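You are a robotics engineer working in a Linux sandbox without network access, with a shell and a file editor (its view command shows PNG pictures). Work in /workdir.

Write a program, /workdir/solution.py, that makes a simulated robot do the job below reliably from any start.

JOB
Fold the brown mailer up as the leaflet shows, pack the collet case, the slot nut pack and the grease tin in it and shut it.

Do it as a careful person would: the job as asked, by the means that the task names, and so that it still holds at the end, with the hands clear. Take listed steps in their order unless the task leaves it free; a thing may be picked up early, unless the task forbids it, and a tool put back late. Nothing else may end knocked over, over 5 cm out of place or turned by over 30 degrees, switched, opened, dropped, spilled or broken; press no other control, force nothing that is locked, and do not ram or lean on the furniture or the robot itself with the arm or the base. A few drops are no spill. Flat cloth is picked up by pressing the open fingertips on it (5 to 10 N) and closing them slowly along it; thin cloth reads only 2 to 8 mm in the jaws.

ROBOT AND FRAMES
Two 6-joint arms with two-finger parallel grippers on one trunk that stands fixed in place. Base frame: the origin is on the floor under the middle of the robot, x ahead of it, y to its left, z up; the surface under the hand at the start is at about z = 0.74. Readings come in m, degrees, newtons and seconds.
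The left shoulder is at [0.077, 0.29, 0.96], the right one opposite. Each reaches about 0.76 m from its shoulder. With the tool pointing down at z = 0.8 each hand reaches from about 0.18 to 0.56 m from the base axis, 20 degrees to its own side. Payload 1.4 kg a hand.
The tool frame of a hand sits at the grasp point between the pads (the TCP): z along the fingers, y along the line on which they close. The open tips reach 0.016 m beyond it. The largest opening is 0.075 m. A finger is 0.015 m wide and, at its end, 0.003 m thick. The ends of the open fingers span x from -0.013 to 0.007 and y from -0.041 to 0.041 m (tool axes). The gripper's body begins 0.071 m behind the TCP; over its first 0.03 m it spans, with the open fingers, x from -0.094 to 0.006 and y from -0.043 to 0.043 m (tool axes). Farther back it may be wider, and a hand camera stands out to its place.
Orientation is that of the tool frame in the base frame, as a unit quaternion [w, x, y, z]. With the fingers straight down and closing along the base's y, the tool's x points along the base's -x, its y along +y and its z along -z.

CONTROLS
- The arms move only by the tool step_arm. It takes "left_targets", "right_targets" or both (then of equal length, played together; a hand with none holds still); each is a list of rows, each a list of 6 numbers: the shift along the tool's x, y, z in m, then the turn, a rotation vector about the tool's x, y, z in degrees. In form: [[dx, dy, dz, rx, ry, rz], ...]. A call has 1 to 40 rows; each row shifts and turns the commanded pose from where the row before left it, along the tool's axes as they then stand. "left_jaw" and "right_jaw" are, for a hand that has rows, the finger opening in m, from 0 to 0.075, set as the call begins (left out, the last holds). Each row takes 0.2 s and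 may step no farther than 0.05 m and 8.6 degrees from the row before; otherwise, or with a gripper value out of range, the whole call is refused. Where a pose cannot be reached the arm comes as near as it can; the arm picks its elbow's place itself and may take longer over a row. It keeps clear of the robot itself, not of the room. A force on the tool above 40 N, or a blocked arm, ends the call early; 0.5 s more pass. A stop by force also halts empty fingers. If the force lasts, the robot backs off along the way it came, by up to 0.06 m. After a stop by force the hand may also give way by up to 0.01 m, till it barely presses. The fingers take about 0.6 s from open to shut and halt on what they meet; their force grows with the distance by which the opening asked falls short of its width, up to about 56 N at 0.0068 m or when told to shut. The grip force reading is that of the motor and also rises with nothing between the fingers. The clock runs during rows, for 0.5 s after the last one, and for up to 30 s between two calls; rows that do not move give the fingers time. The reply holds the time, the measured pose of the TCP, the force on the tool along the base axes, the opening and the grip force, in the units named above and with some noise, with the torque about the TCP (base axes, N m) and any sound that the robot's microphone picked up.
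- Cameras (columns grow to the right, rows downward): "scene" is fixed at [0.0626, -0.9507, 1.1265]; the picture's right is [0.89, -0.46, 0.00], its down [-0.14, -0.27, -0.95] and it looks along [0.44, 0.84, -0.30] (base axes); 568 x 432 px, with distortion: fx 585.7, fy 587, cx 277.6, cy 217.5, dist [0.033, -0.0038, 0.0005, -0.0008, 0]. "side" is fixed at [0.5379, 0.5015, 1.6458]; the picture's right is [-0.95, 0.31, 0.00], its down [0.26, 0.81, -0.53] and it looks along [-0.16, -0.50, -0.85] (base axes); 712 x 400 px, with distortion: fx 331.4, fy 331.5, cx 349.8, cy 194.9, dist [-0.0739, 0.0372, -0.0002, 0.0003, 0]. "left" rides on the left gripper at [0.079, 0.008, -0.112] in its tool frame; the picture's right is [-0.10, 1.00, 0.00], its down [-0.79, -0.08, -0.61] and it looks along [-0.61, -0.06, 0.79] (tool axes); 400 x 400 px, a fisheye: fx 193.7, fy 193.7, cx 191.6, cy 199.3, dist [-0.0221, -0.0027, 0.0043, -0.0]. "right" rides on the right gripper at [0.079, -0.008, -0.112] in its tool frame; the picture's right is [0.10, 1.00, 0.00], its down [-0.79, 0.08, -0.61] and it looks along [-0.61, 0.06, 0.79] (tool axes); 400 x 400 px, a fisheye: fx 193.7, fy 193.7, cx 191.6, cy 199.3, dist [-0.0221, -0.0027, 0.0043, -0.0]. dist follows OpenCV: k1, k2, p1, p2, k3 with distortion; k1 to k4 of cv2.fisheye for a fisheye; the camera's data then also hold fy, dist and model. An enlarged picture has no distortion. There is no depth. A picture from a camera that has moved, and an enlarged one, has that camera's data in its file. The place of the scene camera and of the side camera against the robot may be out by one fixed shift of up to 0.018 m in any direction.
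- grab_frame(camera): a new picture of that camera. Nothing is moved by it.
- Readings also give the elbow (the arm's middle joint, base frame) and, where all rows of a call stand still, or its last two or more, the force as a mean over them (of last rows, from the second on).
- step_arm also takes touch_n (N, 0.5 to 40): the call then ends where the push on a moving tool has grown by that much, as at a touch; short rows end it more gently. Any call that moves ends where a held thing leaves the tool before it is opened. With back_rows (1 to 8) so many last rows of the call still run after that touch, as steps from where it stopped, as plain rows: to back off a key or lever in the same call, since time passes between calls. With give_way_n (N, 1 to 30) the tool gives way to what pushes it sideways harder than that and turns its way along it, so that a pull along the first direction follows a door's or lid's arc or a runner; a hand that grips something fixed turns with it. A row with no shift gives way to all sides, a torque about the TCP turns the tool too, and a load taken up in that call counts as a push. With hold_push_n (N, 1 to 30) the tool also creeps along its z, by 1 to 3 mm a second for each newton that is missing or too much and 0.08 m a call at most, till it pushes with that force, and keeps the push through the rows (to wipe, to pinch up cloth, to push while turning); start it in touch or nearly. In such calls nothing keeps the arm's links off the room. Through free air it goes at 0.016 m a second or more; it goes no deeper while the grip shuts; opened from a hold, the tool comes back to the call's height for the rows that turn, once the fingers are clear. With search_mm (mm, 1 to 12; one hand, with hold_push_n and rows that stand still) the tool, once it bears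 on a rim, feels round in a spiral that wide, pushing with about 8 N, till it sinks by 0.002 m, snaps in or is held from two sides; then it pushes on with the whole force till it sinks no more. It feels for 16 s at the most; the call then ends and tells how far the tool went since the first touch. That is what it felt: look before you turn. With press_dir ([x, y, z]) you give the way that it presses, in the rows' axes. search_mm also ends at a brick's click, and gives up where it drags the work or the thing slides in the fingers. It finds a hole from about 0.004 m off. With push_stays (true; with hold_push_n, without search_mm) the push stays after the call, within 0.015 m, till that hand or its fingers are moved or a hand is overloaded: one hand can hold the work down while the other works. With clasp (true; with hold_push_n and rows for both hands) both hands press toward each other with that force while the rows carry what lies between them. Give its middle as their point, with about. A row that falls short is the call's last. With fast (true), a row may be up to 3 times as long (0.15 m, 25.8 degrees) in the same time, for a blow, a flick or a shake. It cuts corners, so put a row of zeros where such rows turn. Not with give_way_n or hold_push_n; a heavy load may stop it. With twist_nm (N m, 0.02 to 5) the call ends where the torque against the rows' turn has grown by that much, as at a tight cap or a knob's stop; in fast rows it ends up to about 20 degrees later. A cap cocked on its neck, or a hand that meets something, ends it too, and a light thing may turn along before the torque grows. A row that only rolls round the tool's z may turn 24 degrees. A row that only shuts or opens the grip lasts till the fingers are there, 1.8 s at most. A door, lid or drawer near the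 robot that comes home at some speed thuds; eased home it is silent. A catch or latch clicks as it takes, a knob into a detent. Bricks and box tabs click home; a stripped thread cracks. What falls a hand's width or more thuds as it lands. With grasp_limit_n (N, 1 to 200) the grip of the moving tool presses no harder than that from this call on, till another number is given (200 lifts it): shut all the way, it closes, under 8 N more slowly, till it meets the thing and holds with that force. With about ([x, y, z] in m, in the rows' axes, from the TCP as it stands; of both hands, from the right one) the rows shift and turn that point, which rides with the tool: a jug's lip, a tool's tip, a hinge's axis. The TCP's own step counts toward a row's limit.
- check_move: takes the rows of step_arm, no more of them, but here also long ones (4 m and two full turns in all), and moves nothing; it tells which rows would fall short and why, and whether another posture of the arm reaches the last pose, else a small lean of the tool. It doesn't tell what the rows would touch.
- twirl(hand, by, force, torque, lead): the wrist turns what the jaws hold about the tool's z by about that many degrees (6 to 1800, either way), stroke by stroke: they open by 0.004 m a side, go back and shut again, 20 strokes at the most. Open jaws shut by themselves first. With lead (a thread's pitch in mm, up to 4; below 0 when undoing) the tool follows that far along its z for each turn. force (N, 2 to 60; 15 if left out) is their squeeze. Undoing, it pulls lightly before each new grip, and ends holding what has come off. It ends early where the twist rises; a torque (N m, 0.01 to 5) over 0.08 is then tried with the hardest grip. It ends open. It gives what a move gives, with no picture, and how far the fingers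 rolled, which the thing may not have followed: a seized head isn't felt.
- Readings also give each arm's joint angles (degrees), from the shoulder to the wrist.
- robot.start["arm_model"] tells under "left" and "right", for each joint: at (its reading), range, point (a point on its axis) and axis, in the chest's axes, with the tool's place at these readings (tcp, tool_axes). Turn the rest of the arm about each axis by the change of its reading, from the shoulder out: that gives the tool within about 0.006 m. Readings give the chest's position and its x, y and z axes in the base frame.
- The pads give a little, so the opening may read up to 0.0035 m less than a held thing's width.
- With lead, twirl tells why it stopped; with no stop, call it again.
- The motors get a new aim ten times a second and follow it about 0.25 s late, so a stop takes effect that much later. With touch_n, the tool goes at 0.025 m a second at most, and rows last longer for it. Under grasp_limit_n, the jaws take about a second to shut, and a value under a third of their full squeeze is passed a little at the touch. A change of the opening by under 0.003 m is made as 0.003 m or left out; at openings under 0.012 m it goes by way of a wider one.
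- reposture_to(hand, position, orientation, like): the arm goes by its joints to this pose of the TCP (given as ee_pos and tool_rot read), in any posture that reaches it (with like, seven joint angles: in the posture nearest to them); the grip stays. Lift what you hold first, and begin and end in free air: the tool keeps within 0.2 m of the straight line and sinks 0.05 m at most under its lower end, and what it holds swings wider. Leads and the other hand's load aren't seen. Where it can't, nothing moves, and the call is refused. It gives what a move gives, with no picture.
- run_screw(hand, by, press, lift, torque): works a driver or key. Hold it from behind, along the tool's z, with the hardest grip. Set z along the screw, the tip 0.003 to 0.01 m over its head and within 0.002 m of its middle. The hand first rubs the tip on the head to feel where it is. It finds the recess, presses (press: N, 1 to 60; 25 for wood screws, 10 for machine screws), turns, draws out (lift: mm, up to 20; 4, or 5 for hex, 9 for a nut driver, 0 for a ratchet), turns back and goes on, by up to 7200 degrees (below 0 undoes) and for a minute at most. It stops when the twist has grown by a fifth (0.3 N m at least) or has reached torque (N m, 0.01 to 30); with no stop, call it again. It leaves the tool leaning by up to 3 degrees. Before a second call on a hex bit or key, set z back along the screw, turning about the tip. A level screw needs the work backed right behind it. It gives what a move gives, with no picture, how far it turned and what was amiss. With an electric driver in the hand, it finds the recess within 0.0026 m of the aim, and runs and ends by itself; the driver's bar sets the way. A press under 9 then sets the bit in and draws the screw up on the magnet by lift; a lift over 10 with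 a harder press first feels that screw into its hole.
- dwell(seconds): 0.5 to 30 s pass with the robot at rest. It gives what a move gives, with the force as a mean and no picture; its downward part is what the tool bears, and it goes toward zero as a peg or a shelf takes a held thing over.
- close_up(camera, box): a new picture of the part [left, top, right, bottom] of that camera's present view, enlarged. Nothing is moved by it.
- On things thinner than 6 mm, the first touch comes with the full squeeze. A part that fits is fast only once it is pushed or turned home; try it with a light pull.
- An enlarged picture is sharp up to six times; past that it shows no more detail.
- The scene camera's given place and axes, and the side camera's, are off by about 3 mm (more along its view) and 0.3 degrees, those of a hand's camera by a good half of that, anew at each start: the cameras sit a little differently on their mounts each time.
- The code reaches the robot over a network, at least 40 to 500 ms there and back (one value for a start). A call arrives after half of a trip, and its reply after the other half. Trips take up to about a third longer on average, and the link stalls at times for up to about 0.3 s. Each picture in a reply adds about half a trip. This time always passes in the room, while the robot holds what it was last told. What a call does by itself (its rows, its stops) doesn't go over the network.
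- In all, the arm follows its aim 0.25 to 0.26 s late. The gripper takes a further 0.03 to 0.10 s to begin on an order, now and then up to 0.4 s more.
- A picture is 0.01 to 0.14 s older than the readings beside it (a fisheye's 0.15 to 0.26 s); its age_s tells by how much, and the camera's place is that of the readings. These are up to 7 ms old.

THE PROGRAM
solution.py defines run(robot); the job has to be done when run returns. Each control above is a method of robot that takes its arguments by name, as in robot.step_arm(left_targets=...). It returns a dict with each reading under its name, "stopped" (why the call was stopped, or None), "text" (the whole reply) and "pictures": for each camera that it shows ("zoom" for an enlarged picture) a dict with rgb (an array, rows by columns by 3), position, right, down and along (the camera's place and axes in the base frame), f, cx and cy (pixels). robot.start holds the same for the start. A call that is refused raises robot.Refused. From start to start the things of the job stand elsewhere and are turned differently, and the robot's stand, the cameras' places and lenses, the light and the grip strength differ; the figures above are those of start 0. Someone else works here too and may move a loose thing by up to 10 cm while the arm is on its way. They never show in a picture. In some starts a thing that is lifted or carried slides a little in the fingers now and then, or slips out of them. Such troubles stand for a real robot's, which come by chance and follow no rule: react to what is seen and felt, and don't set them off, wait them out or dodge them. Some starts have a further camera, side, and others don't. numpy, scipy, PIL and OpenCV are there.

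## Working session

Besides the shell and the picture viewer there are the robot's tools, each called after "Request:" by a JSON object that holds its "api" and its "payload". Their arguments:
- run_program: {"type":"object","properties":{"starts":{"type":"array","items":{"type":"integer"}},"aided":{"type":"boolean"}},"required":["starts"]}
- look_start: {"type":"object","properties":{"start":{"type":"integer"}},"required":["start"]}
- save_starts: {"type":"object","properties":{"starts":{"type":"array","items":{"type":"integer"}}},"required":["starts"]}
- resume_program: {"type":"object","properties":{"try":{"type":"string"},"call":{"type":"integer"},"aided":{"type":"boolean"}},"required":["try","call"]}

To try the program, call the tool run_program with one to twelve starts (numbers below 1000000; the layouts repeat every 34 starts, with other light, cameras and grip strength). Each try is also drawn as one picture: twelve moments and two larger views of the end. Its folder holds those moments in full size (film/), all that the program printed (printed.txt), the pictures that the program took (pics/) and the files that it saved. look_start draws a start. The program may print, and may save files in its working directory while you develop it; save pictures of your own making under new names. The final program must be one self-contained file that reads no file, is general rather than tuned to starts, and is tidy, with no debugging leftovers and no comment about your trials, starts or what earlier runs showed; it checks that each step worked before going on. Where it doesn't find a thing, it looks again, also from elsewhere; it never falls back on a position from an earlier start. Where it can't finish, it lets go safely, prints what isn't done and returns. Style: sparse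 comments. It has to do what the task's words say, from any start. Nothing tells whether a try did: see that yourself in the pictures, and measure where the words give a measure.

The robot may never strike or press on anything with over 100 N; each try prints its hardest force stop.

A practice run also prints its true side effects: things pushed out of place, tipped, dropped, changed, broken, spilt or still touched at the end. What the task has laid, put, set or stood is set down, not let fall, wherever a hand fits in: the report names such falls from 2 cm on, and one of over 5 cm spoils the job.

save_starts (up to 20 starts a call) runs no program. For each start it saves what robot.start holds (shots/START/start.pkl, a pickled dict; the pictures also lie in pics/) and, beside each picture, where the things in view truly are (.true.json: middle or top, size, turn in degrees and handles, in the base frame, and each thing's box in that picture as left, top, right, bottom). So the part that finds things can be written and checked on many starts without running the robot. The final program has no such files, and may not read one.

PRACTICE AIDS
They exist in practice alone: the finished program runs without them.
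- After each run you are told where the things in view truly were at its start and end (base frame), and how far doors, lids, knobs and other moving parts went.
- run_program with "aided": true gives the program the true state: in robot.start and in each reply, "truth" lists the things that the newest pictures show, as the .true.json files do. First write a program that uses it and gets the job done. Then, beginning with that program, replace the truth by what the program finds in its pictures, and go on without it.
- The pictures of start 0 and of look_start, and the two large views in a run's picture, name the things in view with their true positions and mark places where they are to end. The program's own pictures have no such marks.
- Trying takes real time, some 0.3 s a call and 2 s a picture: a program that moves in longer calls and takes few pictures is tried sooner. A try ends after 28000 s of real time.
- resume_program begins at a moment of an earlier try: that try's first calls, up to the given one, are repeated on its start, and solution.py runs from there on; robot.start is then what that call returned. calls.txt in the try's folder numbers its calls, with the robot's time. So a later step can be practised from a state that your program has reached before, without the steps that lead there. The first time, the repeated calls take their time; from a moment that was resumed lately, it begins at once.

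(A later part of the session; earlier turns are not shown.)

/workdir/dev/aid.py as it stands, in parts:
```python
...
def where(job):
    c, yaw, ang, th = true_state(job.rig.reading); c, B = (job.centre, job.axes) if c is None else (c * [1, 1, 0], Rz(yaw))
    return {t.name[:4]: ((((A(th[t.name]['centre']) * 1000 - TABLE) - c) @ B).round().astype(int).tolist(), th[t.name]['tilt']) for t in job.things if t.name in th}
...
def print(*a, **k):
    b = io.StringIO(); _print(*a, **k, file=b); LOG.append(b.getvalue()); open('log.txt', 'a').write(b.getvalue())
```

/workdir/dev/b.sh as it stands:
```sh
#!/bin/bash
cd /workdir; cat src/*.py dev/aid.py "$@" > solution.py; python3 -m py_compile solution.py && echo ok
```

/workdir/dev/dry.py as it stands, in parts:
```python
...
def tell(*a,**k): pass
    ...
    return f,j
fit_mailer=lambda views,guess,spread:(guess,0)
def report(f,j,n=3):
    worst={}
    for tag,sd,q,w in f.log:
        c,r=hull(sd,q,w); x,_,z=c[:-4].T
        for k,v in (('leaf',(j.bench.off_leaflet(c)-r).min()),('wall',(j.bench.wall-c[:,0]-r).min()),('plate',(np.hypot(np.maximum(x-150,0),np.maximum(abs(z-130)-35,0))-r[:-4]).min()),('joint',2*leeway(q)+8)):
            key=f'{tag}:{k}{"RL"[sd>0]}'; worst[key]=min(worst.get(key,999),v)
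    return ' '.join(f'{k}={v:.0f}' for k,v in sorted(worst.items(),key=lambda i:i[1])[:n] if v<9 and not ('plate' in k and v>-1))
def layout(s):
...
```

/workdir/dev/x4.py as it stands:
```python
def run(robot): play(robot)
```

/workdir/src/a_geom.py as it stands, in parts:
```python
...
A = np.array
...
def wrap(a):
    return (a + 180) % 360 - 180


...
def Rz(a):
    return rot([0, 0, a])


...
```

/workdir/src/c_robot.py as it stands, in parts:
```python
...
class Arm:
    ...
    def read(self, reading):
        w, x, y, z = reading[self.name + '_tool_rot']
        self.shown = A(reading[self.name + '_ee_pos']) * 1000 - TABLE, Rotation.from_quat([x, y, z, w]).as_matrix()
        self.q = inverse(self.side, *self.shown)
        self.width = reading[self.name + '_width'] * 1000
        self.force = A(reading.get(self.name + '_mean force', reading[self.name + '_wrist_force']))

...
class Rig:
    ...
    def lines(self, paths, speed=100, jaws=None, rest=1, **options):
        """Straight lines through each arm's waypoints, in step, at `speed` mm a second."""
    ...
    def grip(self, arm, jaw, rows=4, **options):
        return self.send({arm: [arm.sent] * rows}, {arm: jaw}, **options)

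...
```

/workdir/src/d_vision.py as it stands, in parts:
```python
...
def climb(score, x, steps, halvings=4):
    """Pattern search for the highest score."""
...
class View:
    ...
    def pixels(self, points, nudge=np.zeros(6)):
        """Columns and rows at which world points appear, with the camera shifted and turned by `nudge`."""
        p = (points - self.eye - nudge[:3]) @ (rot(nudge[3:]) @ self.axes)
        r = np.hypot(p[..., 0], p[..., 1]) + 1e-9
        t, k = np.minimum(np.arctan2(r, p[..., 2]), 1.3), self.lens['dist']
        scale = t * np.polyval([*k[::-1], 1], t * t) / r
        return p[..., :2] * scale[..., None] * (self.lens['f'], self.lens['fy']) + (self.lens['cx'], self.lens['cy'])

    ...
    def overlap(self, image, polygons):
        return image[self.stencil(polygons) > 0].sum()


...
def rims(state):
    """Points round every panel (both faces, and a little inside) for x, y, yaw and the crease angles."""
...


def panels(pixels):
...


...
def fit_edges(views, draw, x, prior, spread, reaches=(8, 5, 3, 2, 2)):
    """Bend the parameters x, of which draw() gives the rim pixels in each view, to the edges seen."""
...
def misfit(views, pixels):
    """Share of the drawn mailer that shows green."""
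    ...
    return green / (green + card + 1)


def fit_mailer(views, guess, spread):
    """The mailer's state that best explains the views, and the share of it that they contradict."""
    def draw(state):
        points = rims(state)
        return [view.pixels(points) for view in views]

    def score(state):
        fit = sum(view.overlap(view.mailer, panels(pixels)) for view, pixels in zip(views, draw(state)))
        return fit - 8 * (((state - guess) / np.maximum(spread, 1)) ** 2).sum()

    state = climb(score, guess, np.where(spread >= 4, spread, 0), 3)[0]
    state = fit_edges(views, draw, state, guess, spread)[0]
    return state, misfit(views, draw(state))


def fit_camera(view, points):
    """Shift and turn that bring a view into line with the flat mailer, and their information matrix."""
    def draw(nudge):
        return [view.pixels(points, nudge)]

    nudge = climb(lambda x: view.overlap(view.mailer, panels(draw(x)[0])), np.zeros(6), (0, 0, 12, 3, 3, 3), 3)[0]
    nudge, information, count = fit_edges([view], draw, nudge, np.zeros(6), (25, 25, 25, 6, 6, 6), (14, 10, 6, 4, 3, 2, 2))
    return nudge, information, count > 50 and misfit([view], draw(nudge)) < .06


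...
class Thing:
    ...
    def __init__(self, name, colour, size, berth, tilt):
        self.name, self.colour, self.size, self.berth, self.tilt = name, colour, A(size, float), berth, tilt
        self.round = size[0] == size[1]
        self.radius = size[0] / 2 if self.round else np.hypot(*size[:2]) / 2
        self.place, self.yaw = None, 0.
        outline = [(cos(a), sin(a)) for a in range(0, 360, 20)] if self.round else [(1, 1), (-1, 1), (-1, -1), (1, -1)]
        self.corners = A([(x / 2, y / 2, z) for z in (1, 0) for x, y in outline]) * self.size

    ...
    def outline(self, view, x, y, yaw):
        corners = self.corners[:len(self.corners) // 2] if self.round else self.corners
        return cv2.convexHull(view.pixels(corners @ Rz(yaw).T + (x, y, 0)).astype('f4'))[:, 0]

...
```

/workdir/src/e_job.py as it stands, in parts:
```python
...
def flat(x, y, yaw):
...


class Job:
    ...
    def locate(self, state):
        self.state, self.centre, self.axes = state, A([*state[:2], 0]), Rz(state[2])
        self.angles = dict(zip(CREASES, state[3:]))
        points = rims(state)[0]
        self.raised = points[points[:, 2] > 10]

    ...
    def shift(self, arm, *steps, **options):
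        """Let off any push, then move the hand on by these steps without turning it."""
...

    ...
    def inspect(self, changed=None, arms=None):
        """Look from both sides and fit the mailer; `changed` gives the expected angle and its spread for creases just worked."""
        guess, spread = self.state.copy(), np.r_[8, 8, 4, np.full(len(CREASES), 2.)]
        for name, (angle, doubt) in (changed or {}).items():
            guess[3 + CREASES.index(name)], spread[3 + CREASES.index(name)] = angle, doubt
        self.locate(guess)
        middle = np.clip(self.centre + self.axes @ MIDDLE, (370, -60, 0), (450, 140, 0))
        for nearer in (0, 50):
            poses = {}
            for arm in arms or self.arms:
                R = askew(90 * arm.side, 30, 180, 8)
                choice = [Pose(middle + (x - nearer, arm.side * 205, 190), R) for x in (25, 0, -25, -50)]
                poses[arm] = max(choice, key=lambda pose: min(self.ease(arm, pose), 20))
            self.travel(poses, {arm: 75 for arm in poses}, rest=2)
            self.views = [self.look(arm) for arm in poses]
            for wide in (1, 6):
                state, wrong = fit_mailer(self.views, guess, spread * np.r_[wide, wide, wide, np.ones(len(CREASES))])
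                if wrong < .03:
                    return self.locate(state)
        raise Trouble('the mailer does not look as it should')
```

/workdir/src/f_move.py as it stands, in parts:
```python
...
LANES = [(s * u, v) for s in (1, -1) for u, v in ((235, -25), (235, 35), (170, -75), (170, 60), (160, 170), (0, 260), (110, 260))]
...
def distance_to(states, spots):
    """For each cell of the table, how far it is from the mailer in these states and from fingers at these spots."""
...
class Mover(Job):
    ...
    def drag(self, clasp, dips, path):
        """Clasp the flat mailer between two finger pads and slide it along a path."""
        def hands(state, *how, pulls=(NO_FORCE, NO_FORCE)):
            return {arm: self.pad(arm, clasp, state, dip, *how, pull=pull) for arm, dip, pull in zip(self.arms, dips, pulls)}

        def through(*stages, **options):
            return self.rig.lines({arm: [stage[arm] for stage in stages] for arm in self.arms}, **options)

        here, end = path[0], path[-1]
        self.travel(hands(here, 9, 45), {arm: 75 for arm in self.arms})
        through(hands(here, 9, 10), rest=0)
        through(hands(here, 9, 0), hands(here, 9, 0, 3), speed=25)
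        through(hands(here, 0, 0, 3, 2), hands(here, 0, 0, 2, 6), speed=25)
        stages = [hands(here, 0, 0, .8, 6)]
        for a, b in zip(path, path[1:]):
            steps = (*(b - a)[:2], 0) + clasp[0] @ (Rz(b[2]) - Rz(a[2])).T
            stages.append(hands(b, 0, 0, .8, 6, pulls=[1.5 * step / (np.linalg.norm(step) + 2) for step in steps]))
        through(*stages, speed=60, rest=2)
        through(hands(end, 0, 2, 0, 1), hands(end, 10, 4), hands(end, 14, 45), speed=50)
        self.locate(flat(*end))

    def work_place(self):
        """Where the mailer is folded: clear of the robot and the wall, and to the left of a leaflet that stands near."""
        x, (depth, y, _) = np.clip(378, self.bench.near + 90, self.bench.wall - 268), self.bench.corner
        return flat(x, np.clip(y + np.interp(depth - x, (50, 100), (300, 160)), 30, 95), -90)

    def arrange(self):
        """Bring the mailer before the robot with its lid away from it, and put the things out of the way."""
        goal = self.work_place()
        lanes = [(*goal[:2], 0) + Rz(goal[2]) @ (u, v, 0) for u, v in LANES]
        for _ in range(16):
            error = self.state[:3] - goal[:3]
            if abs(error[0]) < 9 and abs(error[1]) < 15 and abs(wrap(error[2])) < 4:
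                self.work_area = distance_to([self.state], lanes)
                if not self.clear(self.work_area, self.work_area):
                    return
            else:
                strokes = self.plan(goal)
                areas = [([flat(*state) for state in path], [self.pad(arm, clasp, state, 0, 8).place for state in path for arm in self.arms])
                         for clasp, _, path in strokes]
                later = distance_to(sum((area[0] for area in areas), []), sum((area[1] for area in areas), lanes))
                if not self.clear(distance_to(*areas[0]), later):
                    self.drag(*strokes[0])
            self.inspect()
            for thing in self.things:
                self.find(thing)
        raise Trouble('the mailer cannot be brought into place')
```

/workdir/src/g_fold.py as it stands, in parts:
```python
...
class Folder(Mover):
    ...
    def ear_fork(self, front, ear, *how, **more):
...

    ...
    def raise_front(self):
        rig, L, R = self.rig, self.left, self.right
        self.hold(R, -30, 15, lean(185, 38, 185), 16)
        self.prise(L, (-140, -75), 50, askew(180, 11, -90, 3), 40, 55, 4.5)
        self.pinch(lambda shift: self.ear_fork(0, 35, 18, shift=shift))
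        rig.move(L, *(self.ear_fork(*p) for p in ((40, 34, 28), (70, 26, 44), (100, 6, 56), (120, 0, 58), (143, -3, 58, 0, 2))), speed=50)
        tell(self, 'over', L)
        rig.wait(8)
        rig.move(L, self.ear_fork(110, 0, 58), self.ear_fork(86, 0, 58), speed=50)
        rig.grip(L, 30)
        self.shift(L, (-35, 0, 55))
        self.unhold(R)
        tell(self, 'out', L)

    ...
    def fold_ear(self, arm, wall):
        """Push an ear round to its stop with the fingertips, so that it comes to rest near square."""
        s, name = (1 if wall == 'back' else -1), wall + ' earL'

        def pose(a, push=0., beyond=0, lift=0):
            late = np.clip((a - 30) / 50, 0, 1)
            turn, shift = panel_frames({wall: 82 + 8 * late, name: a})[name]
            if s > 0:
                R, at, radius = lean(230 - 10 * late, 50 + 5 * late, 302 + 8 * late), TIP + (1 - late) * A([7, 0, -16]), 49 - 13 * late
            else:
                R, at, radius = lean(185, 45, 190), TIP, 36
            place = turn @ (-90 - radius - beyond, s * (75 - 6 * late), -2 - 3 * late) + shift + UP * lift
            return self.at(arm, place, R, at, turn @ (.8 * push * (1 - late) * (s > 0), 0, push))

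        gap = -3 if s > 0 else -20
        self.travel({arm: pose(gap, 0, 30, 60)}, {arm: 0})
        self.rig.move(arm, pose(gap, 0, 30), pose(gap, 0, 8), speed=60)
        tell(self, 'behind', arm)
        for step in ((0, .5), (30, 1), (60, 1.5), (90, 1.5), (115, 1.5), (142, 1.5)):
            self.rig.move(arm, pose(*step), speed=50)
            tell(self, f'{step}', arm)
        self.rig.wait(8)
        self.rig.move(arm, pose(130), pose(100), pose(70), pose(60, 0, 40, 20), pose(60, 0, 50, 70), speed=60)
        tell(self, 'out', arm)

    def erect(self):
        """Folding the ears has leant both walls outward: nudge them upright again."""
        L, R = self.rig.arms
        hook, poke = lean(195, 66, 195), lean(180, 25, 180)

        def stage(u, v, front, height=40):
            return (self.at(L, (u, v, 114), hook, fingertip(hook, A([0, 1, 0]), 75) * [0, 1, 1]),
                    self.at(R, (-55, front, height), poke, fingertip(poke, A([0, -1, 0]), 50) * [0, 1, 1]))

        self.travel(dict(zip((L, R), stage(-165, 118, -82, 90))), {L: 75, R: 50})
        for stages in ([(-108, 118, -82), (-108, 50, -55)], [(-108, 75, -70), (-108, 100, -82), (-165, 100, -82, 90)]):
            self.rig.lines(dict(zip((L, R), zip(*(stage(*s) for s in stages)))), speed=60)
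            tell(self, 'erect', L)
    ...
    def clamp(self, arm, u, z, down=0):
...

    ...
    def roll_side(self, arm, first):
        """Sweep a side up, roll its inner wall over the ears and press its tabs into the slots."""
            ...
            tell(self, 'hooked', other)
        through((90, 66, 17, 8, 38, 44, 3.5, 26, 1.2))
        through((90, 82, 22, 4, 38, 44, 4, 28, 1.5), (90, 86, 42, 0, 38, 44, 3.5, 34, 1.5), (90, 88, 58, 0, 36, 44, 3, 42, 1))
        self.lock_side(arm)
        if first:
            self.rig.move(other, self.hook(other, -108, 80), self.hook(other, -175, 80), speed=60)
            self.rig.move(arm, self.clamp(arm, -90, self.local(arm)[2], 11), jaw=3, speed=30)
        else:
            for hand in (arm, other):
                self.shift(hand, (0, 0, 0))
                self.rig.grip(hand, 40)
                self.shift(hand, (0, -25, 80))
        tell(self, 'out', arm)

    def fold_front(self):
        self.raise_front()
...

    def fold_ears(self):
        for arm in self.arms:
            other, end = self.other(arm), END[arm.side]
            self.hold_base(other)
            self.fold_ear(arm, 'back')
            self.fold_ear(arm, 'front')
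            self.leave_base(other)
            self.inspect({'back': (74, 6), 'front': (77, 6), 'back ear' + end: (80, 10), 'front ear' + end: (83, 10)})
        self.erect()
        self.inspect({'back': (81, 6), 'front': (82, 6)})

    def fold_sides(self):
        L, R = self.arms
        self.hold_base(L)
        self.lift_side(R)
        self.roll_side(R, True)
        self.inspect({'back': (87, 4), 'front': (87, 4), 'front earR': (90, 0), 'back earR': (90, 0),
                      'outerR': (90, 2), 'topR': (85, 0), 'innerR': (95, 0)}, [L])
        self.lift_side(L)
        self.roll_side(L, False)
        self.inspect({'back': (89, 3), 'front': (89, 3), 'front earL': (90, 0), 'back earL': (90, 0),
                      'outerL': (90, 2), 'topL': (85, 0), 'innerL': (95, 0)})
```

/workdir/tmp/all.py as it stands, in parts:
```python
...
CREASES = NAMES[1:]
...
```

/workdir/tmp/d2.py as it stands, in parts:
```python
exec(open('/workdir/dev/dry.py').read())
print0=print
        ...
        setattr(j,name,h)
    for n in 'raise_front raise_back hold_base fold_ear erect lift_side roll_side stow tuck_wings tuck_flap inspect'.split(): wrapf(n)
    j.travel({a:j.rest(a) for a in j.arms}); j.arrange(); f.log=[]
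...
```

```bash
cd /workdir; cat > dev/p.sh <<'E'
#!/bin/bash
# p.sh RUN_GLOB [from] [to]
cd /workdir; for d in runs/$1*; do echo "## $d"; sed -n "${2:-1},${3:-400}p" $d/log.txt | cut -c1-${W:-150}; done
E
dev/p.sh 073 1 62
```

```text
## runs/073_start9
[39] seen [351.2   7.5 268.8] err [-6.8 -0.5  0. ] 
== saved s at call 39 t=74
[42] collet [ 325. -247.] err [-6.  0.] -1
[54] collet [ 318. -311.] err [-6. -2.] -1
[57] grease [334.5 284. ] err [-12.5  -2. ] 0
[66] grease [409.5 304. ] err [-14.5  -1. ] 0
[69] grease [411.5 304.5] err [-12.5  -0.5] 0
[80] grease [439.5 370. ] err [-11.5  -1. ] 0
[83] seen [352.    7.1 268.9] err [-6.  -0.9  0.1] 
[89] drag [[-204, 0], [204, 0]] [3, 3] [352.    7.1 268.9] -> [378.  30. 270.] | 394,35 y-90.2 t0 
[92] seen [388.4  34.6 269.8] err [-5.6 -0.4  0. ] 
[98] drag [[-204, 0], [204, 0]] [3, 3] [388.4  34.6 269.8] -> [378.  30. 270.] | 380,33 y-89.5 t0 
[101] seen [374.2  32.2 270.5] err [-5.8 -0.8  0.1] 
== saved a at call 101 t=186
[108] prised 43 r47 at [-125  -72   32] F [2 0 0] w75.0 | 380,33 y-89.5 t0 feL=43
[109] let go at [-146  -74   36] F [-1 -1  0] w75.0 | 380,33 y-89.5 t0 feL=17
  [111] text: left hand short: row 8 (row 8: the arm would meet the robot's body; short by 0.007 m and 5.0 degrees)
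  [112] text: left hand short: row 1 (row 1: the arm would meet the robot's body; short by 0.01 m and 2.0 degrees)
  [113] text: left hand short: row 1 (row 1: the arm would meet the robot's body; short by 0.009 m and 2.0 degrees)
[114] shut at [-144  -76   36] F [ 0  0 -1] w0.0 | 380,33 y-89.5 t0 
[115] over at [-111  -32   11] F [0 1 0] w0.0 | 380,33 y-89.5 t0 
[120] out at [-146  -55   83] F [0 0 0] w30.0 | 380,33 y-89.6 t0 
[124] seen [374.7  31.3 270.6] err [-5.3 -1.7  0.3] front=0/29 feR=0/-6
== saved f at call 124 t=248
[131] prised 28 r40 at [-117  162   18] F [ 5 -2  1] w75.0 | 380,33 y-89.6 t0 wingL=27
[132] let go at [-139  166   15] F [-1 -1  0] w74.5 | 380,33 y-89.6 t0 wingL=8
[140] shut at [-105  163   14] F [2 0 0] w2.0 | 380,33 y-89.6 t0 wingL=33
[145] up at [-103   62  114] F [ 3 -2 -2] w2.0 | 381,31 y-90.4 t4 back=81 lid=7 wingL=6 feR=4 beR=-5 outerR=5
[146] free at [-103   61  114] F [ 3 -2 -3] w2.0 | 380,31 y-90.0 t4 
[147] over at [-92 -46  68] F [ 0  3 -7] w2.0 | 368,13 y-82.8 t0 back=136 beL=-2 wingL=-9 outerR=0
[151] out at [-163   49  134] F [0 1 0] w30.0 | 387,19 y-84.0 t0 back=79 lid=2 wingL=-0 feR=1 beR=1
[154] seen [381.1  18.2 276.1] err [-5.9 -0.8  0.1] 
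== saved b at call 154 t=328
[161] behind at [-144   78   13] F [ 0  1 -1] w0.0 | 387,19 y-84.0 t0 
[162] (0, 0.5) at [-137   74   14] F [ 1 -2  1] w0.0 | 387,19 y-84.0 t0 beL=-0
[163] (30, 1) at [-132   51   18] F [ 2 -1  1] w0.0 | 387,19 y-84.0 t0 beL=26
[164] (60, 1.5) at [-112   27   20] F [ 0 -1 -1] w0.0 | 387,19 y-84.0 t0 beL=65
[165] (90, 1.5) at [-95  15  18] F [ 0 -1  0] w0.0 | 387,19 y-84.0 t0 beL=90
[166] (115, 1.5) at [-79  23  20] F [1 0 0] w0.0 | 387,19 y-84.0 t0 back=77 beL=112
[167] (142, 1.5) at [-65  33  21] F [1 1 0] w0.0 | 387,19 y-84.0 t0 back=72 beL=136
[169] out at [-136  -13   93] F [ 0 -1  1] w0.0 | 387,19 y-84.1 t0 beL=81
[172] behind at [-132  -75   18] F [ 2  1 -1] w0.0 | 387,19 y-84.0 t0 
[173] (0, 0.5) at [-130  -58   20] F [1 1 0] w0.0 | 387,19 y-84.0 t0 feL=13
[174] (30, 1) at [-120  -33   28] F [ 0  1 -1] w0.0 | 387,19 y-84.0 t0 
[175] (60, 1.5) at [-106  -17   25] F [ 1  1 -1] w0.0 | 387,19 y-84.0 t0 
[176] (90, 1.5) at [-90 -17  20] F [ 1  0 -1] w0.0 | 387,19 y-84.0 t0 
[177] (115, 1.5) at [-75 -22  19] F [ 2  1 -1] w0.0 | 387,19 y-84.0 t0 
[178] (142, 1.5) at [-63 -35  16] F [0 0 1] w0.0 | 387,19 y-84.0 t0 
[180] out at [-138   18   93] F [ 0 -1  1] w0.0 | 387,19 y-84.0 t0 
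[184] seen [381.3  18.5 276.1] err [-5.7 -0.5 -0.1] 
[191] behind at [-145   78   13] F [0 0 0] w0.0 | 387,19 y-84.0 t0 
[192] (0, 0.5) at [-138   74   11] F [ 1 -1  0] w0.0 | 387,19 y-84.0 t0 
[193] (30, 1) at [-133   53   18] F [2 0 0] w0.0 | 387,19 y-84.0 t0 back=74 beR=27
[194] (60, 1.5) at [-112   29   20] F [ 1 -2 -1] w0.0 | 387,19 y-83.9 t0 back=76 beR=64
[195] (90, 1.5) at [-95  16  16] F [ 0 -1 -1] w0.0 | 387,19 y-83.9 t0 beR=92
[196] (115, 1.5) at [-80  24  20] F [ 1  1 -2] w0.0 | 387,19 y-83.9 t0 beR=113
[197] (142, 1.5) at [-66  34  20] F [ 1  2 -1] w0.0 | 387,19 y-83.9 t0 back=72 beR=137
[199] out at [-140  -15   89] F [-1  0  1] w0.0 | 387,19 y-84.0 t0 beR=82
[202] behind at [-133  -72   20] F [ 0  0 -1] w0.0 | 387,19 y-84.0 t0 
[203] (0, 0.5) at [-128  -52   24] F [1 1 0] w0.0 | 387,19 y-84.0 t0 
[204] (30, 1) at [-124  -29   28] F [1 1 0] w0.0 | 387,19 y-84.0 t0 
[205] (60, 1.5) at [-108  -16   25] F [ 0  2 -1] w0.0 | 387,19 y-84.0 t0 
```

```bash
cd /workdir; dev/p.sh 073 66 170 | cut -c1-135; ls runs/073_start9/pics | head -30 | tr '\n' ' '
```

```text
## runs/073_start9
[210] out at [-139   19   92] F [ 0 -1  0] w0.0 | 387,19 y-84.0 t0 
[214] seen [381.3  18.4 276.2] err [-5.7 -0.6  0. ] beR=82/85
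[216] erect at [-100   19  117] F [-1 -2 -1] w74.9 | 381,17 y-81.0 t0 back=85 wingL=2
[217] erect at [-156   66  115] F [-1  0  2] w74.9 | 381,16 y-80.9 t0 back=79
[221] seen [375.4  14.4 279.1] err [-5.6 -1.6 -0. ] 
== saved e at call 221 t=507
[230] prised 50 r52 at [-184    0   39] F [ 5  0 -2] w51.8 | 381,16 y-81.0 t0 outerR=2 topR=31 innerR=15
[231] let go at [-206    0   43] F [ 0 -2  1] w51.5 | 381,16 y-81.0 t0 outerR=0 topR=11 innerR=2
[237] under at [-189   -3    3] F [ 1 -2  0] w32.5 | 381,16 y-81.0 t0 
[239] (45, 10, 6, 48, 22, 0, 1) at [-155   -2   71] F [ 1 -1  2] w0.0 | 381,16 y-81.0 t0 outerR=43 topR=16 innerR=4
[240] (70, 16, 8, 33, 32, 12, 1) at [-116   -1   91] F [ 1 -1  2] w11.9 | 381,16 y-81.0 t0 beR=83 outerR=67 topR=21 innerR=7
[241] (90, 20, 10, 20, 36, 26, 1.5) at [-77  -1  92] F [ 2  2 -1] w25.9 | 381,16 y-80.9 t0 back=78 beR=91 outerR=91 topR=22
[242] (90, 38, 17, 12, 38, 44, 3, 28) at [-68  -1  80] F [ 2  1 -2] w43.8 | 381,16 y-81.0 t0 beR=107 outerR=94 topR=34 innerR=13
[245] hooked at [-101   23  117] F [ 0 -2 -1] w74.6 | 375,22 y-77.3 t0 back=81 lid=3 wingL=6 beR=105 topR=31 innerR=9
[246] (90, 66, 17, 8, 38, 44, 3.5, 26, 1.2) at [-63  -1  65] F [ 2  1 -4] w43.8 | 375,22 y-77.1 t0 beR=106 topR=61 innerR=12
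[247] (90, 88, 58, 0, 36, 44, 3, 42, 1) at [-61   3  25] F [ 0  1 -2] w43.9 | 375,22 y-77.1 t0 back=82 wingL=4 beR=89 outerR=88 topR=84
[248] near at [-77   4  23] F [ 1  1 -2] w34.0 | 375,17 y-76.6 t0 lid=1 wingL=2 innerR=64
[249] shut at [-85   1  24] F [-1  0  0] w8.5 | 377,20 y-80.1 t1 back=86 outerR=90 topR=68 innerR=112
[250] eased 4.9 at [-86   1  24] F [-1  0  0] w9.4 | 377,19 y-80.1 t0 topR=69 innerR=110
  [251] stopped: stopped in row 4 (right hand): the held thing left the tool; the commanded pose is now the measured one
  [252] text: heard: click, click
[252] slid 4.7 at [-90  -6   8] F [-2 -2 -7] w9.4 | 376,16 y-80.5 t0 topR=80 innerR=100
[254] out at [-90  -5   7] F [  0   1 -15] w8.6 | 376,16 y-80.8 t0 
[256] seen [369.2  14.8 278.9] err [-6.8 -1.2 -0.3] front=1/85 feR=1/90 topR=80/85 innerR=100/95
[260] prised 52 r53 at [-183    6   42] F [ 5  1 -1] w52.0 | 377,15 y-81.0 t0 back=87 outerL=4 topL=29 innerL=15
[261] let go at [-204    7   46] F [ 0 -1  1] w51.7 | 377,15 y-80.9 t0 outerL=-1 topL=10 innerL=2
[266] under at [-193    0    3] F [ 1 -1  2] w31.7 | 377,15 y-81.0 t0 
[268] (45, 10, 6, 48, 22, 0, 1) at [-155    5   74] F [1 0 1] w0.0 | 377,15 y-81.1 t1 beL=83 outerL=42 topL=15 innerL=4
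[269] (70, 16, 8, 33, 32, 12, 1) at [-115    6   94] F [1 0 0] w11.9 | 378,15 y-81.1 t1 beL=87 outerL=67 topL=20 innerL=7
[270] (90, 20, 10, 20, 36, 26, 1.5) at [-78   6  93] F [ 1  0 -1] w25.9 | 378,15 y-81.1 t0 beL=90 outerL=90
[271] (90, 38, 17, 12, 38, 44, 3, 28) at [-66   5  80] F [ 1  1 -3] w43.8 | 378,15 y-81.1 t0 topL=39 innerL=14
[272] (90, 66, 17, 8, 38, 44, 3.5, 26, 1.2) at [-58   4  65] F [ 1  0 -2] w43.9 | 378,15 y-81.0 t0 topL=66
[273] (90, 88, 58, 0, 36, 44, 3, 42, 1) at [-62   6  23] F [ 0  2 -4] w44.0 | 378,15 y-81.1 t0 outerL=88 topL=98 innerL=46
[274] near at [-78   7  22] F [ 2  1 -2] w34.1 | 378,15 y-81.1 t0 
[275] shut at [-90   7  24] F [-2 -1  2] w8.6 | 377,16 y-81.1 t0 outerL=90 topL=69 innerL=111
[276] eased 5.6 at [-89   6  24] F [0 0 0] w11.0 | 377,16 y-80.8 t0 topL=70 innerL=106
  [277] text: heard: click, click
[277] slid 2.2 at [-91  -2   5] F [-2 -1 -4] w9.6 | 377,16 y-80.8 t0 topL=82 innerL=98
[283] out at [-91 -21  97] F [1 0 2] w39.6 | 378,16 y-81.1 t0 back=88 innerL=97
[291] seen [371.1  14.7 279.3] err [-6.9 -1.3  0.3] topR=80/85 innerR=99/95
== saved w at call 291 t=664
[294] collet [ 318. -310.] err [-6. -1.] 0
[307] down at [-50  -6   5] F [-1  0 -3] w41.8 | 378,16 y-81.4 t0 
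{'coll': ([48, -7, 17], 10), 'slot': ([378, 23, 11], 0), 'grea': ([-340, 125, 9], 0)}
[313] seen [371.8  14.8 279.4] err [-6.2 -1.2  0.4] topR=80/85 innerR=99/95
[316] slot n [ 450.5 -355. ] err [-6.5 -1. ] 0
[331] down at [49 -6  8] F [ 2  3 -8] w37.4 | 378,16 y-80.7 t0 
{'coll': ([49, -8, 13], 0), 'slot': ([-48, -6, 18], 10), 'grea': ([-339, 129, 9], 0)}
[337] seen [371.8  14.1 279.3] err [-6.2 -1.9  0.3] topR=80/85 innerR=99/95
[340] grease [438.5 370.5] err [-12.5  -0.5] 0
[355] down at [ -1 -13   4] F [ 1  0 -8] w43.3 | 378,16 y-81.1 t0 
{'coll': ([49, -8, 13], 0), 'slot': ([-47, -7, 14], 0), 'grea': ([1, -13, 12], 0)}
[361] seen [372.6  14.  279.2] err [-5.4 -2.   0.3] topR=80/85 innerR=99/95
== saved p at call 361 t=792
[367] pinched at [-109   58  128] F [ 1  1 -3] w2.0 | 379,17 y-82.3 t0 
[367] pinched at [-107   53  126] F [1 1 0] w2.0 | 379,17 y-82.3 t0 
[368] over at [-83  25 125] F [ 2  0 -1] w1.9 | 381,17 y-82.3 t0 back=90 lid=6 wingL=92 wingR=89
[369] tipped at [-83  -7  92] F [ 1  2 -3] w2.0 | 384,16 y-82.9 t0 back=92 lid=40
  [373] text: left hand short: row 3 (row 3: the arm would meet the robot's body; short by 0.009 m and 2.0 degrees)
[379] off at [-37 -37 161] F [ 0 -2 -1] w0.0 | 387,8 y-83.5 t0 tuck=5 wingL=86 wingR=86
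[385] shim at [-85 -38  56] F [ 0  0 -6] w0.0 | 387,8 y-83.5 t0 
[386] (51, 2, 3) [-35. -54. 142.] at [-37 -54 144] F [ 1 -3 -4] w0.0 | 387,8 y-83.5 t1 lid=47 tuck=11
[387] (51, 12, 6.2, 0, 0.8) [-35. -58. 135.] at [-38 -61 134] F [ 1 -2 -4] w0.0 | 387,8 y-83.8 t1 front=1 back=93 tuck=25 wingR=88
[388] (51, 25, 6.5, 0, 0.8) [-35. -61. 128.] at [-38 -62 126] F [ 0 -3 -5] w0.0 | 387,8 y-83.5 t1 tuck=36
[389] (51, 40, 6.5, 0, 0.5) [-35. -62. 119.] at [-38 -62 117] F [-1 -2 -4] w0.0 | 387,8 y-83.5 t1 tuck=47
[390] (51, 70, 6.2) [-35. -56. 102.] at [-39 -52 101] F [ 1  1 -4] w0.0 | 387,8 y-83.2 t0 back=91 tuck=72
[391] (51, 82, 5.7, 0, 0.6) [-35. -52.  97.] at [-39 -49  96] F [ 0  0 -5] w0.0 | 387,8 y-83.2 t0 tuck=80
[392] unshim at [-39 -49  96] F [ 0  1 -3] w0.0 | 387,8 y-83.8 t0 
[395] 52 86 at [-40 -50  90] F [ 0  3 -3] w0.0 | 387,8 y-83.9 t0 lid=51 wingL=88
[396] 53 100 at [-39 -46  83] F [-1  4 -1] w0.0 | 387,8 y-83.9 t0 lid=52 tuck=90
[397] 55 111 at [-39 -40  78] F [-1  5  0] w0.0 | 387,8 y-83.9 t0 tuck=101
[398] 62 111 at [-40 -38  71] F [ 0  3 -1] w0.0 | 387,8 y-83.9 t0 lid=63 tuck=104
[399] 68 108 at [-40 -39  63] F [ 1  3 -1] w0.0 | 387,8 y-83.9 t0 lid=68
[400] 72 105 at [-40 -41  55] F [0 4 0] w0.0 | 387,8 y-83.9 t0 lid=72 tuck=100
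[401] off at [30  5 68] F [-1 -3 -3] w0.0 | 387,8 y-83.9 t0 tuck=58
[402] (80, 8) at [30  6 65] F [  1  -1 -10] w0.0 | 387,8 y-83.9 t0 lid=75
[403] (90, 12) at [29  7 63] F [  1   0 -17] w0.0 | 387,8 y-83.9 t0 
[404] (90, 20) at [28  5 60] F [  1   0 -23] w0.0 | 387,8 y-83.9 t0 
[406] off | 387,9 y-83.5 t0 lid=66
[409] seen [380.9   8.1 276.6] err [-6.1 -0.9  0.2] topR=80/85 innerR=99/95
== saved z at call 409 t=907
000_left.json 000_left.png 000_right.json 000_right.png 000_scene.json 000_scene.png 000_side.json 000_side.png 003_left.json 003_left.png 006_left.json 006_left.png 009_left.json 009_left.png 011_left.json 011_left.png 014_left.json 014_left.png 016_left.json 016_left.png 019_left.json 019_left.png 021_left.json 021_left.png 024_left.json 024_left.png 028_right.json 028_right.png 030_right.json 030_right.png 
```

```bash
cd /workdir; ls runs/073_start9/pics | grep png | tr '\n' ' ' | cut -c1-900; sed -n '57p;40,43p' runs/073_start9/calls.txt | cut -c1-150; python3 - <<'E'
import cv2,numpy as np,glob
fs=sorted(glob.glob('/workdir/runs/073_start9/pics/*.png'))
sel=[f for f in fs if f.split('/')[-1][:3] in ('042','054','057','066','316')]
print(sel)
ims=[cv2.resize(cv2.imread(f)[100:260,110:270],None,fx=2.5,fy=2.5,interpolation=cv2.INTER_CUBIC) for f in sel]
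cv2.imwrite('/workdir/tmp/a.png',np.hstack(ims))
E
```

```text
000_left.png 000_right.png 000_scene.png 000_side.png 003_left.png 006_left.png 009_left.png 011_left.png 014_left.png 016_left.png 019_left.png 021_left.png 024_left.png 028_right.png 030_right.png 033_right.png 035_right.png 038_right.png 040_right.png 043_right.png 045_right.png 048_right.png 053_right.png 069_right.png 073_left.png 083_left.png 087_left.png 100_left.png 102_left.png 103_right.png 113_left.png 114_right.png 124_left.png 125_right.png 152_left.png 153_right.png 186_left.png 187_right.png 220_left.png 221_right.png 253_left.png 254_right.png 261_left.png 262_right.png 299_left.png 335_left.png 337_right.png 340_right.png 359_left.png 360_right.png 363_right.png 384_left.png 385_right.png 388_left.png 409_left.png 410_right.png 459_left.png 460_right.png 
40 80.1 s step_arm
41 84.5 s step_arm
42 84.8 s grab_frame
43 86.3 s step_arm
57 115.6 s grab_frame
[]Traceback (most recent call last):
  File "<stdin>", line 6, in <module>
    return _nx.concatenate(arrs, 1, dtype=dtype, casting=casting)
           ~~~~~~~~~~~~~~~^^^^^^^^^^^^^^^^^^^^^^^^^^^^^^^^^^^^^^^
ValueError: need at least one array to concatenate
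```

View /workdir/tmp/a.png

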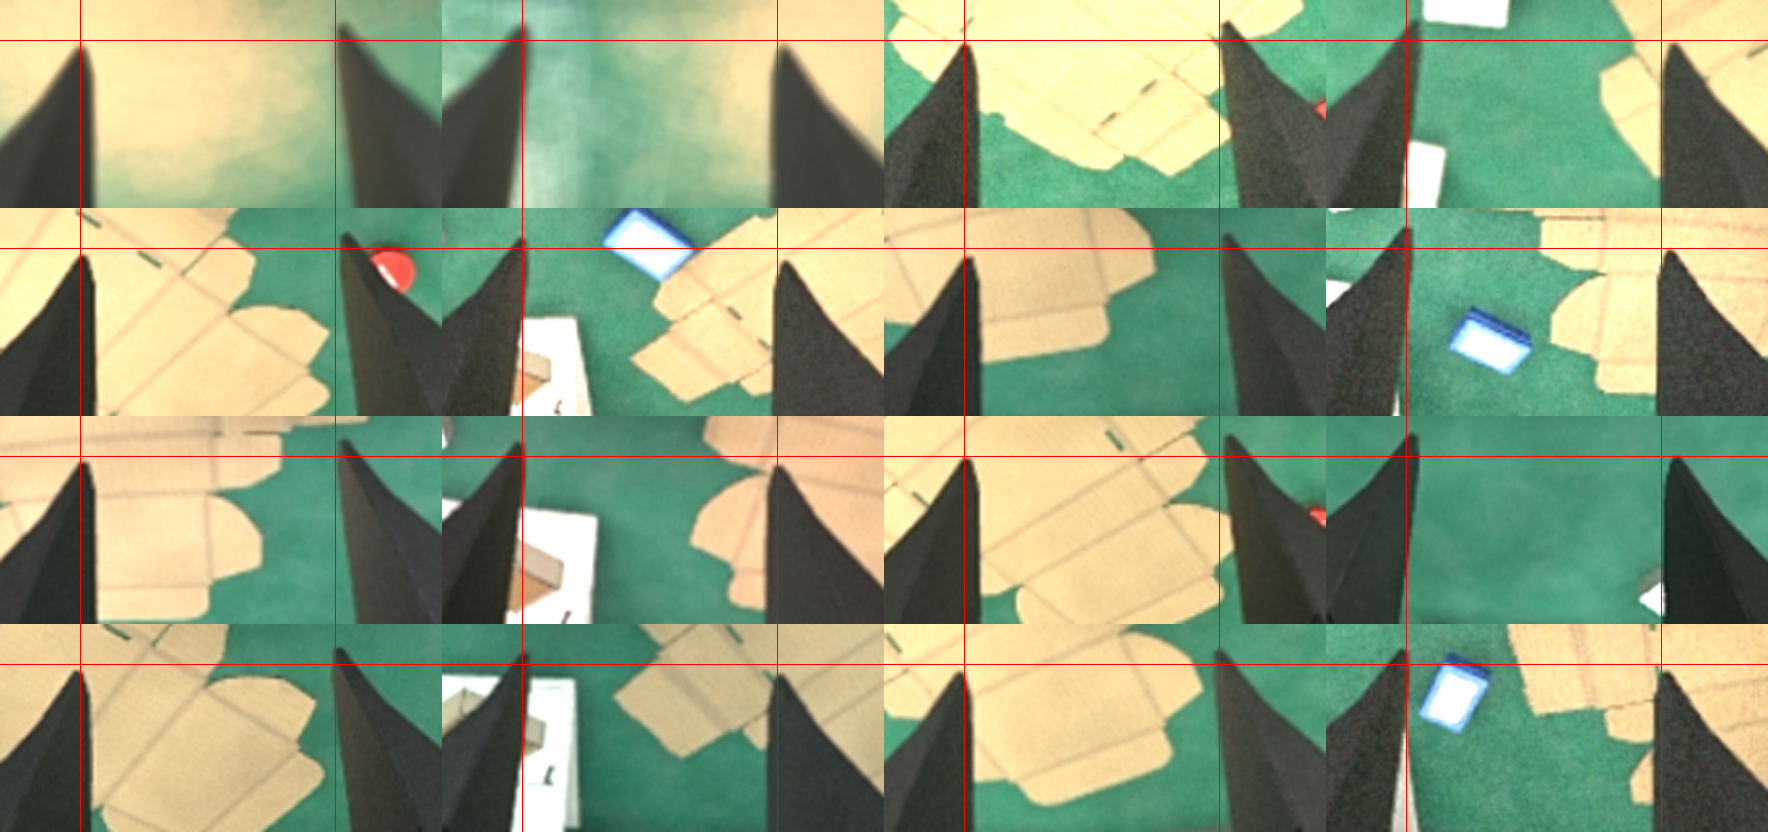

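```bash
cd /workdir; python3 - <<'E'
import cv2,numpy as np,glob
fs=['053_right','073_left','083_left','363_right','388_left']
ims=[cv2.resize(cv2.imread(f'/workdir/runs/073_start9/pics/{f}.png')[120:240,130:250],None,fx=2.5,fy=2.5,interpolation=cv2.INTER_CUBIC) for f in fs]
cv2.imwrite('/workdir/tmp/a.png',np.hstack(ims))
E
```

```text
(no output)
```

View /workdir/tmp/a.png

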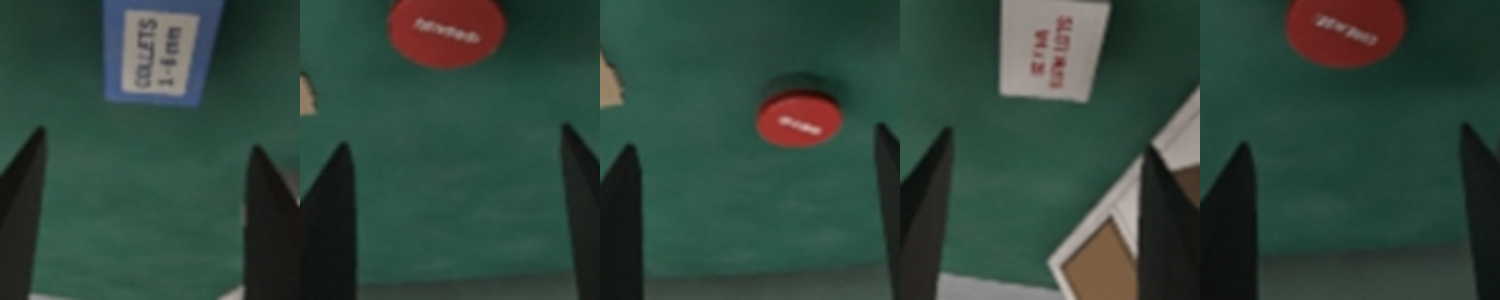

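```bash
cd /workdir; python3 - <<'E'
def sub(p,*pairs):
    s=open(p).read()
    for a,b in pairs:
        assert a in s,(p,a); s=s.replace(a,b)
    open(p,'w').write(s)
open('/workdir/dev/ed.py','w').write('''def sub(p,*pairs):
    p='/workdir/src/'+p if '/' not in p else p; s=open(p).read()
    for a,b in pairs:
        assert a in s,(p,a); s=s.replace(a,b)
    open(p,'w').write(s)
def cut(p,a,b,new):
    p='/workdir/src/'+p if '/' not in p else p; s=open(p).read(); i=s.index(a); j=s.index(b,i) if b else len(s); open(p,'w').write(s[:i]+new+s[j:])
''')
exec(open('/workdir/dev/ed.py').read())
sub('d_vision.py',("for z in (1, 0) for x, y in outline])","for z in (1, .66 * self.round) for x, y in outline])"),
('''        corners = self.corners[:len(self.corners) // 2] if self.round else self.corners
        return cv2.convexHull(view.pixels(corners @''','''        return cv2.convexHull(view.pixels(self.corners @'''))
cut('d_vision.py','def fit_mailer','def fit_camera','''def fit_mailer(views, guess, spread, before):
    """The mailer's state that best explains the views, and the share of it that they contradict."""
    def draw(state):
        points = rims(state)
        return [view.pixels(points) for view in views]

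    def score(state):
        fit = sum(view.overlap(view.mailer, panels(pixels)) for view, pixels in zip(views, draw(state)))
        return fit - 8 * (((state - guess) / np.maximum(spread, 1)) ** 2).sum()

    steps = np.where(spread >= 4, spread, 0)
    state = climb(score, guess, steps * (np.arange(len(guess)) < 3), 2)[0]
    # A crease that was worked may have stayed as it was.
    for k in np.flatnonzero((abs(guess - before) > 25) & (steps > 0)):
        worked, expected, other = score(state), guess, state.copy()
        guess = guess.copy()
        guess[k] = other[k] = before[k]
        state, guess = (other, guess) if score(other) > worked + 100 else (state, expected)
    state = fit_edges(views, draw, climb(score, state, steps, 3)[0], guess, spread)[0]
    return state, misfit(views, draw(state))


''')
sub('e_job.py',("        self.state, self.centre, self.axes = state, A([*state[:2], 0]), Rz(state[2])","        self.state, self.centre, self.axes = np.r_[state[:2], wrap(state[2]), state[3:]], A([*state[:2], 0]), Rz(state[2])"),
("guess, spread = self.state.copy(), np.r_","before, guess, spread = self.state, self.state.copy(), np.r_"),
("np.ones(len(CREASES))])\n","np.ones(len(CREASES))], before)\n"))
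sub('f_move.py',("pulls=[1.5 * step","pulls=[.8 * step"),("self.locate(flat(*end))","self.locate(np.r_[end, self.state[3:]])"))
cut('f_move.py','    def work_place','        for _ in range(16)','''    def stations(self):
        """Where the mailer is to lie while its long walls are raised, for its ears and sides, and for packing."""
        near, (depth, edge, _) = self.bench.near, self.bench.corner
        first = min(max(np.clip(depth - 75, 378, 392), near + 90), self.bench.wall - 268)
        y = np.clip(edge + np.interp(depth - first, (60, 100), (240, 160)), 30, 75)
        return A([first, y, -90]), A([max(np.clip(depth - 75, 348, 385), near + 80), y, -92]), A([392, min(y, 45), -90])

    def near(self, goal):
        return (abs(wrap(self.state[:3] - goal)) < (7, 15, 3)).all() and abs(self.state[:2] - goal[:2]).max() < 15

    def square_up(self, goal):
        """Slide the mailer, its long walls raised, by the ends of its flat sides."""
        for _ in range(3):
            if self.near(goal):
                return
            self.drag((A([(-204.2, 0, 0), (204.2, 0, 0)]), 0, 0), (3, 3), np.linspace(self.state[:3], goal, 4))
            self.inspect()

    def arrange(self):
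        """Bring the mailer before the robot with its lid away from it, and put the things out of the way."""
        goal, second, _ = self.stations()
        lanes = [(x, y, 0) + Rz(yaw) @ (u, v, 0) for x, y, yaw in (goal, second) for u, v in LANES]
''')
sub('f_move.py',('''            error = self.state[:3] - goal[:3]
            if abs(error[0]) < 9 and abs(error[1]) < 15 and abs(wrap(error[2])) < 4:
                self.work_area = distance_to([self.state], lanes)''','''            if self.near(goal):
                self.work_area = distance_to([self.state, flat(*second)], lanes)'''),
("sum((area[0] for area in areas), [])","sum((area[0] for area in areas), [flat(*second)])"))
sub('g_fold.py',("self.ear_fork(0, 35, 18, shift=shift)","self.ear_fork(0, 35, 6, shift=shift)"),("((40, 34, 28), (70, 26, 44)","((40, 34, 22), (70, 26, 42)"),
("    def fold_ears(self):\n","    def fold_ears(self):\n        self.square_up(self.stations()[1])\n"),
('''        else:
            for hand in (arm, other):
                self.shift(hand, (0, 0, 0))
                self.rig.grip(hand, 40)
                self.shift(hand, (0, -25, 80))
        tell(self, 'out', arm)
''','''        tell(self, 'out', arm)

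    def carry_box(self, goal):
        """Both hands hold the side walls and slide the box."""
        def hands(*places, **options):
            self.rig.lines({arm: [self.clamp(arm, *place) for place in places] for arm in self.arms}, **options)

        hands((-90, 12), jaws={arm: 4 for arm in self.arms}, speed=30, rest=4)
        self.locate(np.r_[goal, self.state[3:]])
        hands((-90, 13), speed=30, rest=2)
        hands((-90, 12), jaws={arm: 40 for arm in self.arms}, rest=4)
        for arm in self.arms:
            self.shift(arm, (0, -10, 80))
'''),("        self.roll_side(L, False)\n","        self.roll_side(L, False)\n        self.carry_box(self.stations()[2])\n"),
("'topR': (85, 0), 'innerR': (95, 0)","'topR': (81, 0), 'innerR': (99, 0)"),("'topL': (85, 0), 'innerL': (95, 0)","'topL': (81, 0), 'innerL': (99, 0)"))
sub('/workdir/dev/dry.py',("lambda views,guess,spread:","lambda views,guess,spread,before:"),("if v<9 and not ('plate' in k and v>-1))","if v<(16 if 'plate' in k else 8))"))
E
export OMP_NUM_THREADS=1 OPENBLAS_NUM_THREADS=1; sed -i 's/tuck_flap inspect/tuck_flap inspect square_up carry_box/' tmp/d2.py; python3 tmp/d2.py $(seq 0 16) > tmp/o1 2>&1 & python3 tmp/d2.py $(seq 17 33) > tmp/o2 2>&1; wait; cat tmp/o1 tmp/o2 | cut -c1-200 | grep '=\|TROUB\|Troub\|Error'
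```

```text
0 [392.  30.] 300 [ 522. -189.] tuck_flap:plateL=15 n282 3s
1 [392.  30.] 150 [ 374. -330.] fold_earback:plateR=9 tuck_flap:plateL=15 stow:plateR=15 n279 2s
2 [392.  30.] 150 [ 413. -309.] fold_earback:plateR=9 stow:plateR=10 tuck_flap:plateL=15 n266 2s
3 [392.  30.] 300 [ 539. -288.] tuck_flap:plateL=15 n285 2s
4 [392.  30.] 150 [ 405. -279.] fold_earback:plateR=9 stow:plateR=12 n294 3s
5 [392.  45.] 200 [ 456. -147.] fold_earback:leafR=-2 raise_back:leafR=7 tuck_flap:plateL=15 n279 2s
6 [392.  30.] 150 [ 422. -375.] fold_earback:plateR=9 tuck_flap:plateL=15 n278 2s
7 [392.  30.] 150 [ 436. -231.] tuck_flap:plateL=15 n286 2s
8 [392.  45.] 150 [ 402. -189.] fold_earback:leafR=-5 square_up:leafR=-2 tuck_flap:leafR=-2 raise_back:leafR=5 n289 3s
9 [392.  30.] 250 [ 515. -210.] tuck_flap:plateL=15 n286 2s
10 [392.  30.] 200 [ 495. -180.] tuck_flap:plateL=15 n292 3s
11 [392.  30.] 300 [ 550. -291.] tuck_flap:plateL=15 n282 3s
12 [392.  30.] 300 [ 562. -282.] tuck_flap:plateL=15 n275 2s
13 [392.  30.] 200 [ 468. -243.] tuck_flap:plateL=15 n294 3s
14 [392.  30.] 300 [ 533. -258.] tuck_flap:plateL=15 n286 2s
15 [392.  30.] 250 [ 589. -366.] tuck_flap:plateL=15 n282 3s
16 [392.  30.] 250 [ 597. -258.] tuck_flap:plateL=15 n296 2s
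17 [392.  30.] 200 [ 474. -246.] tuck_flap:plateL=15 n264 2s
18 [392.  30.] 250 [ 486. -168.] raise_back:leafR=4 tuck_flap:plateL=15 n276 2s
19 [392.  30.] 200 [ 458. -354.] tuck_flap:plateL=15 n269 2s
20 [392.  30.] 200 [ 506. -381.] stow:plateR=15 tuck_flap:plateL=15 n285 3s
21 [392.  30.] 300 [ 549. -216.] tuck_flap:plateL=15 n264 2s
22 [392.  45.] 200 [508. -84.] stow:plateR=8 tuck_flap:plateL=15 n286 2s
23 [392.  30.] 300 [ 567. -192.] tuck_flap:plateL=15 n289 4s
24 [392.  30.] 300 [ 554. -219.] tuck_flap:plateL=15 n295 2s
25 [392.  30.] 150 [ 404. -267.] fold_earback:plateR=9 stow:plateR=10 n289 3s
26 [392.  30.] 250 [ 539. -216.] tuck_flap:plateL=15 n286 2s
27 [392.  30.] 200 [ 500. -180.] tuck_flap:plateL=15 n285 2s
28 [392.  45.] 200 [ 466. -162.] fold_earback:leafR=2 tuck_flap:plateL=15 n287 4s
29 [392.  30.] 250 [ 522. -318.] tuck_flap:plateL=15 n296 2s
30 [392.  30.] 300 [ 594. -246.] tuck_flap:plateL=15 n288 2s
31 [392.  45.] 200 [ 454. -156.] fold_earback:leafR=2 tuck_flap:plateL=15 n287 3s
32 [392.  30.] 150 [ 480. -360.] tuck_flap:plateL=15 n258 2s
33 [392.  30.] 200 [ 532. -288.] tuck_flap:plateL=15 n286 2s
```

```bash
cd /workdir; dev/b.sh dev/x4.py
```

```text
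ok
```

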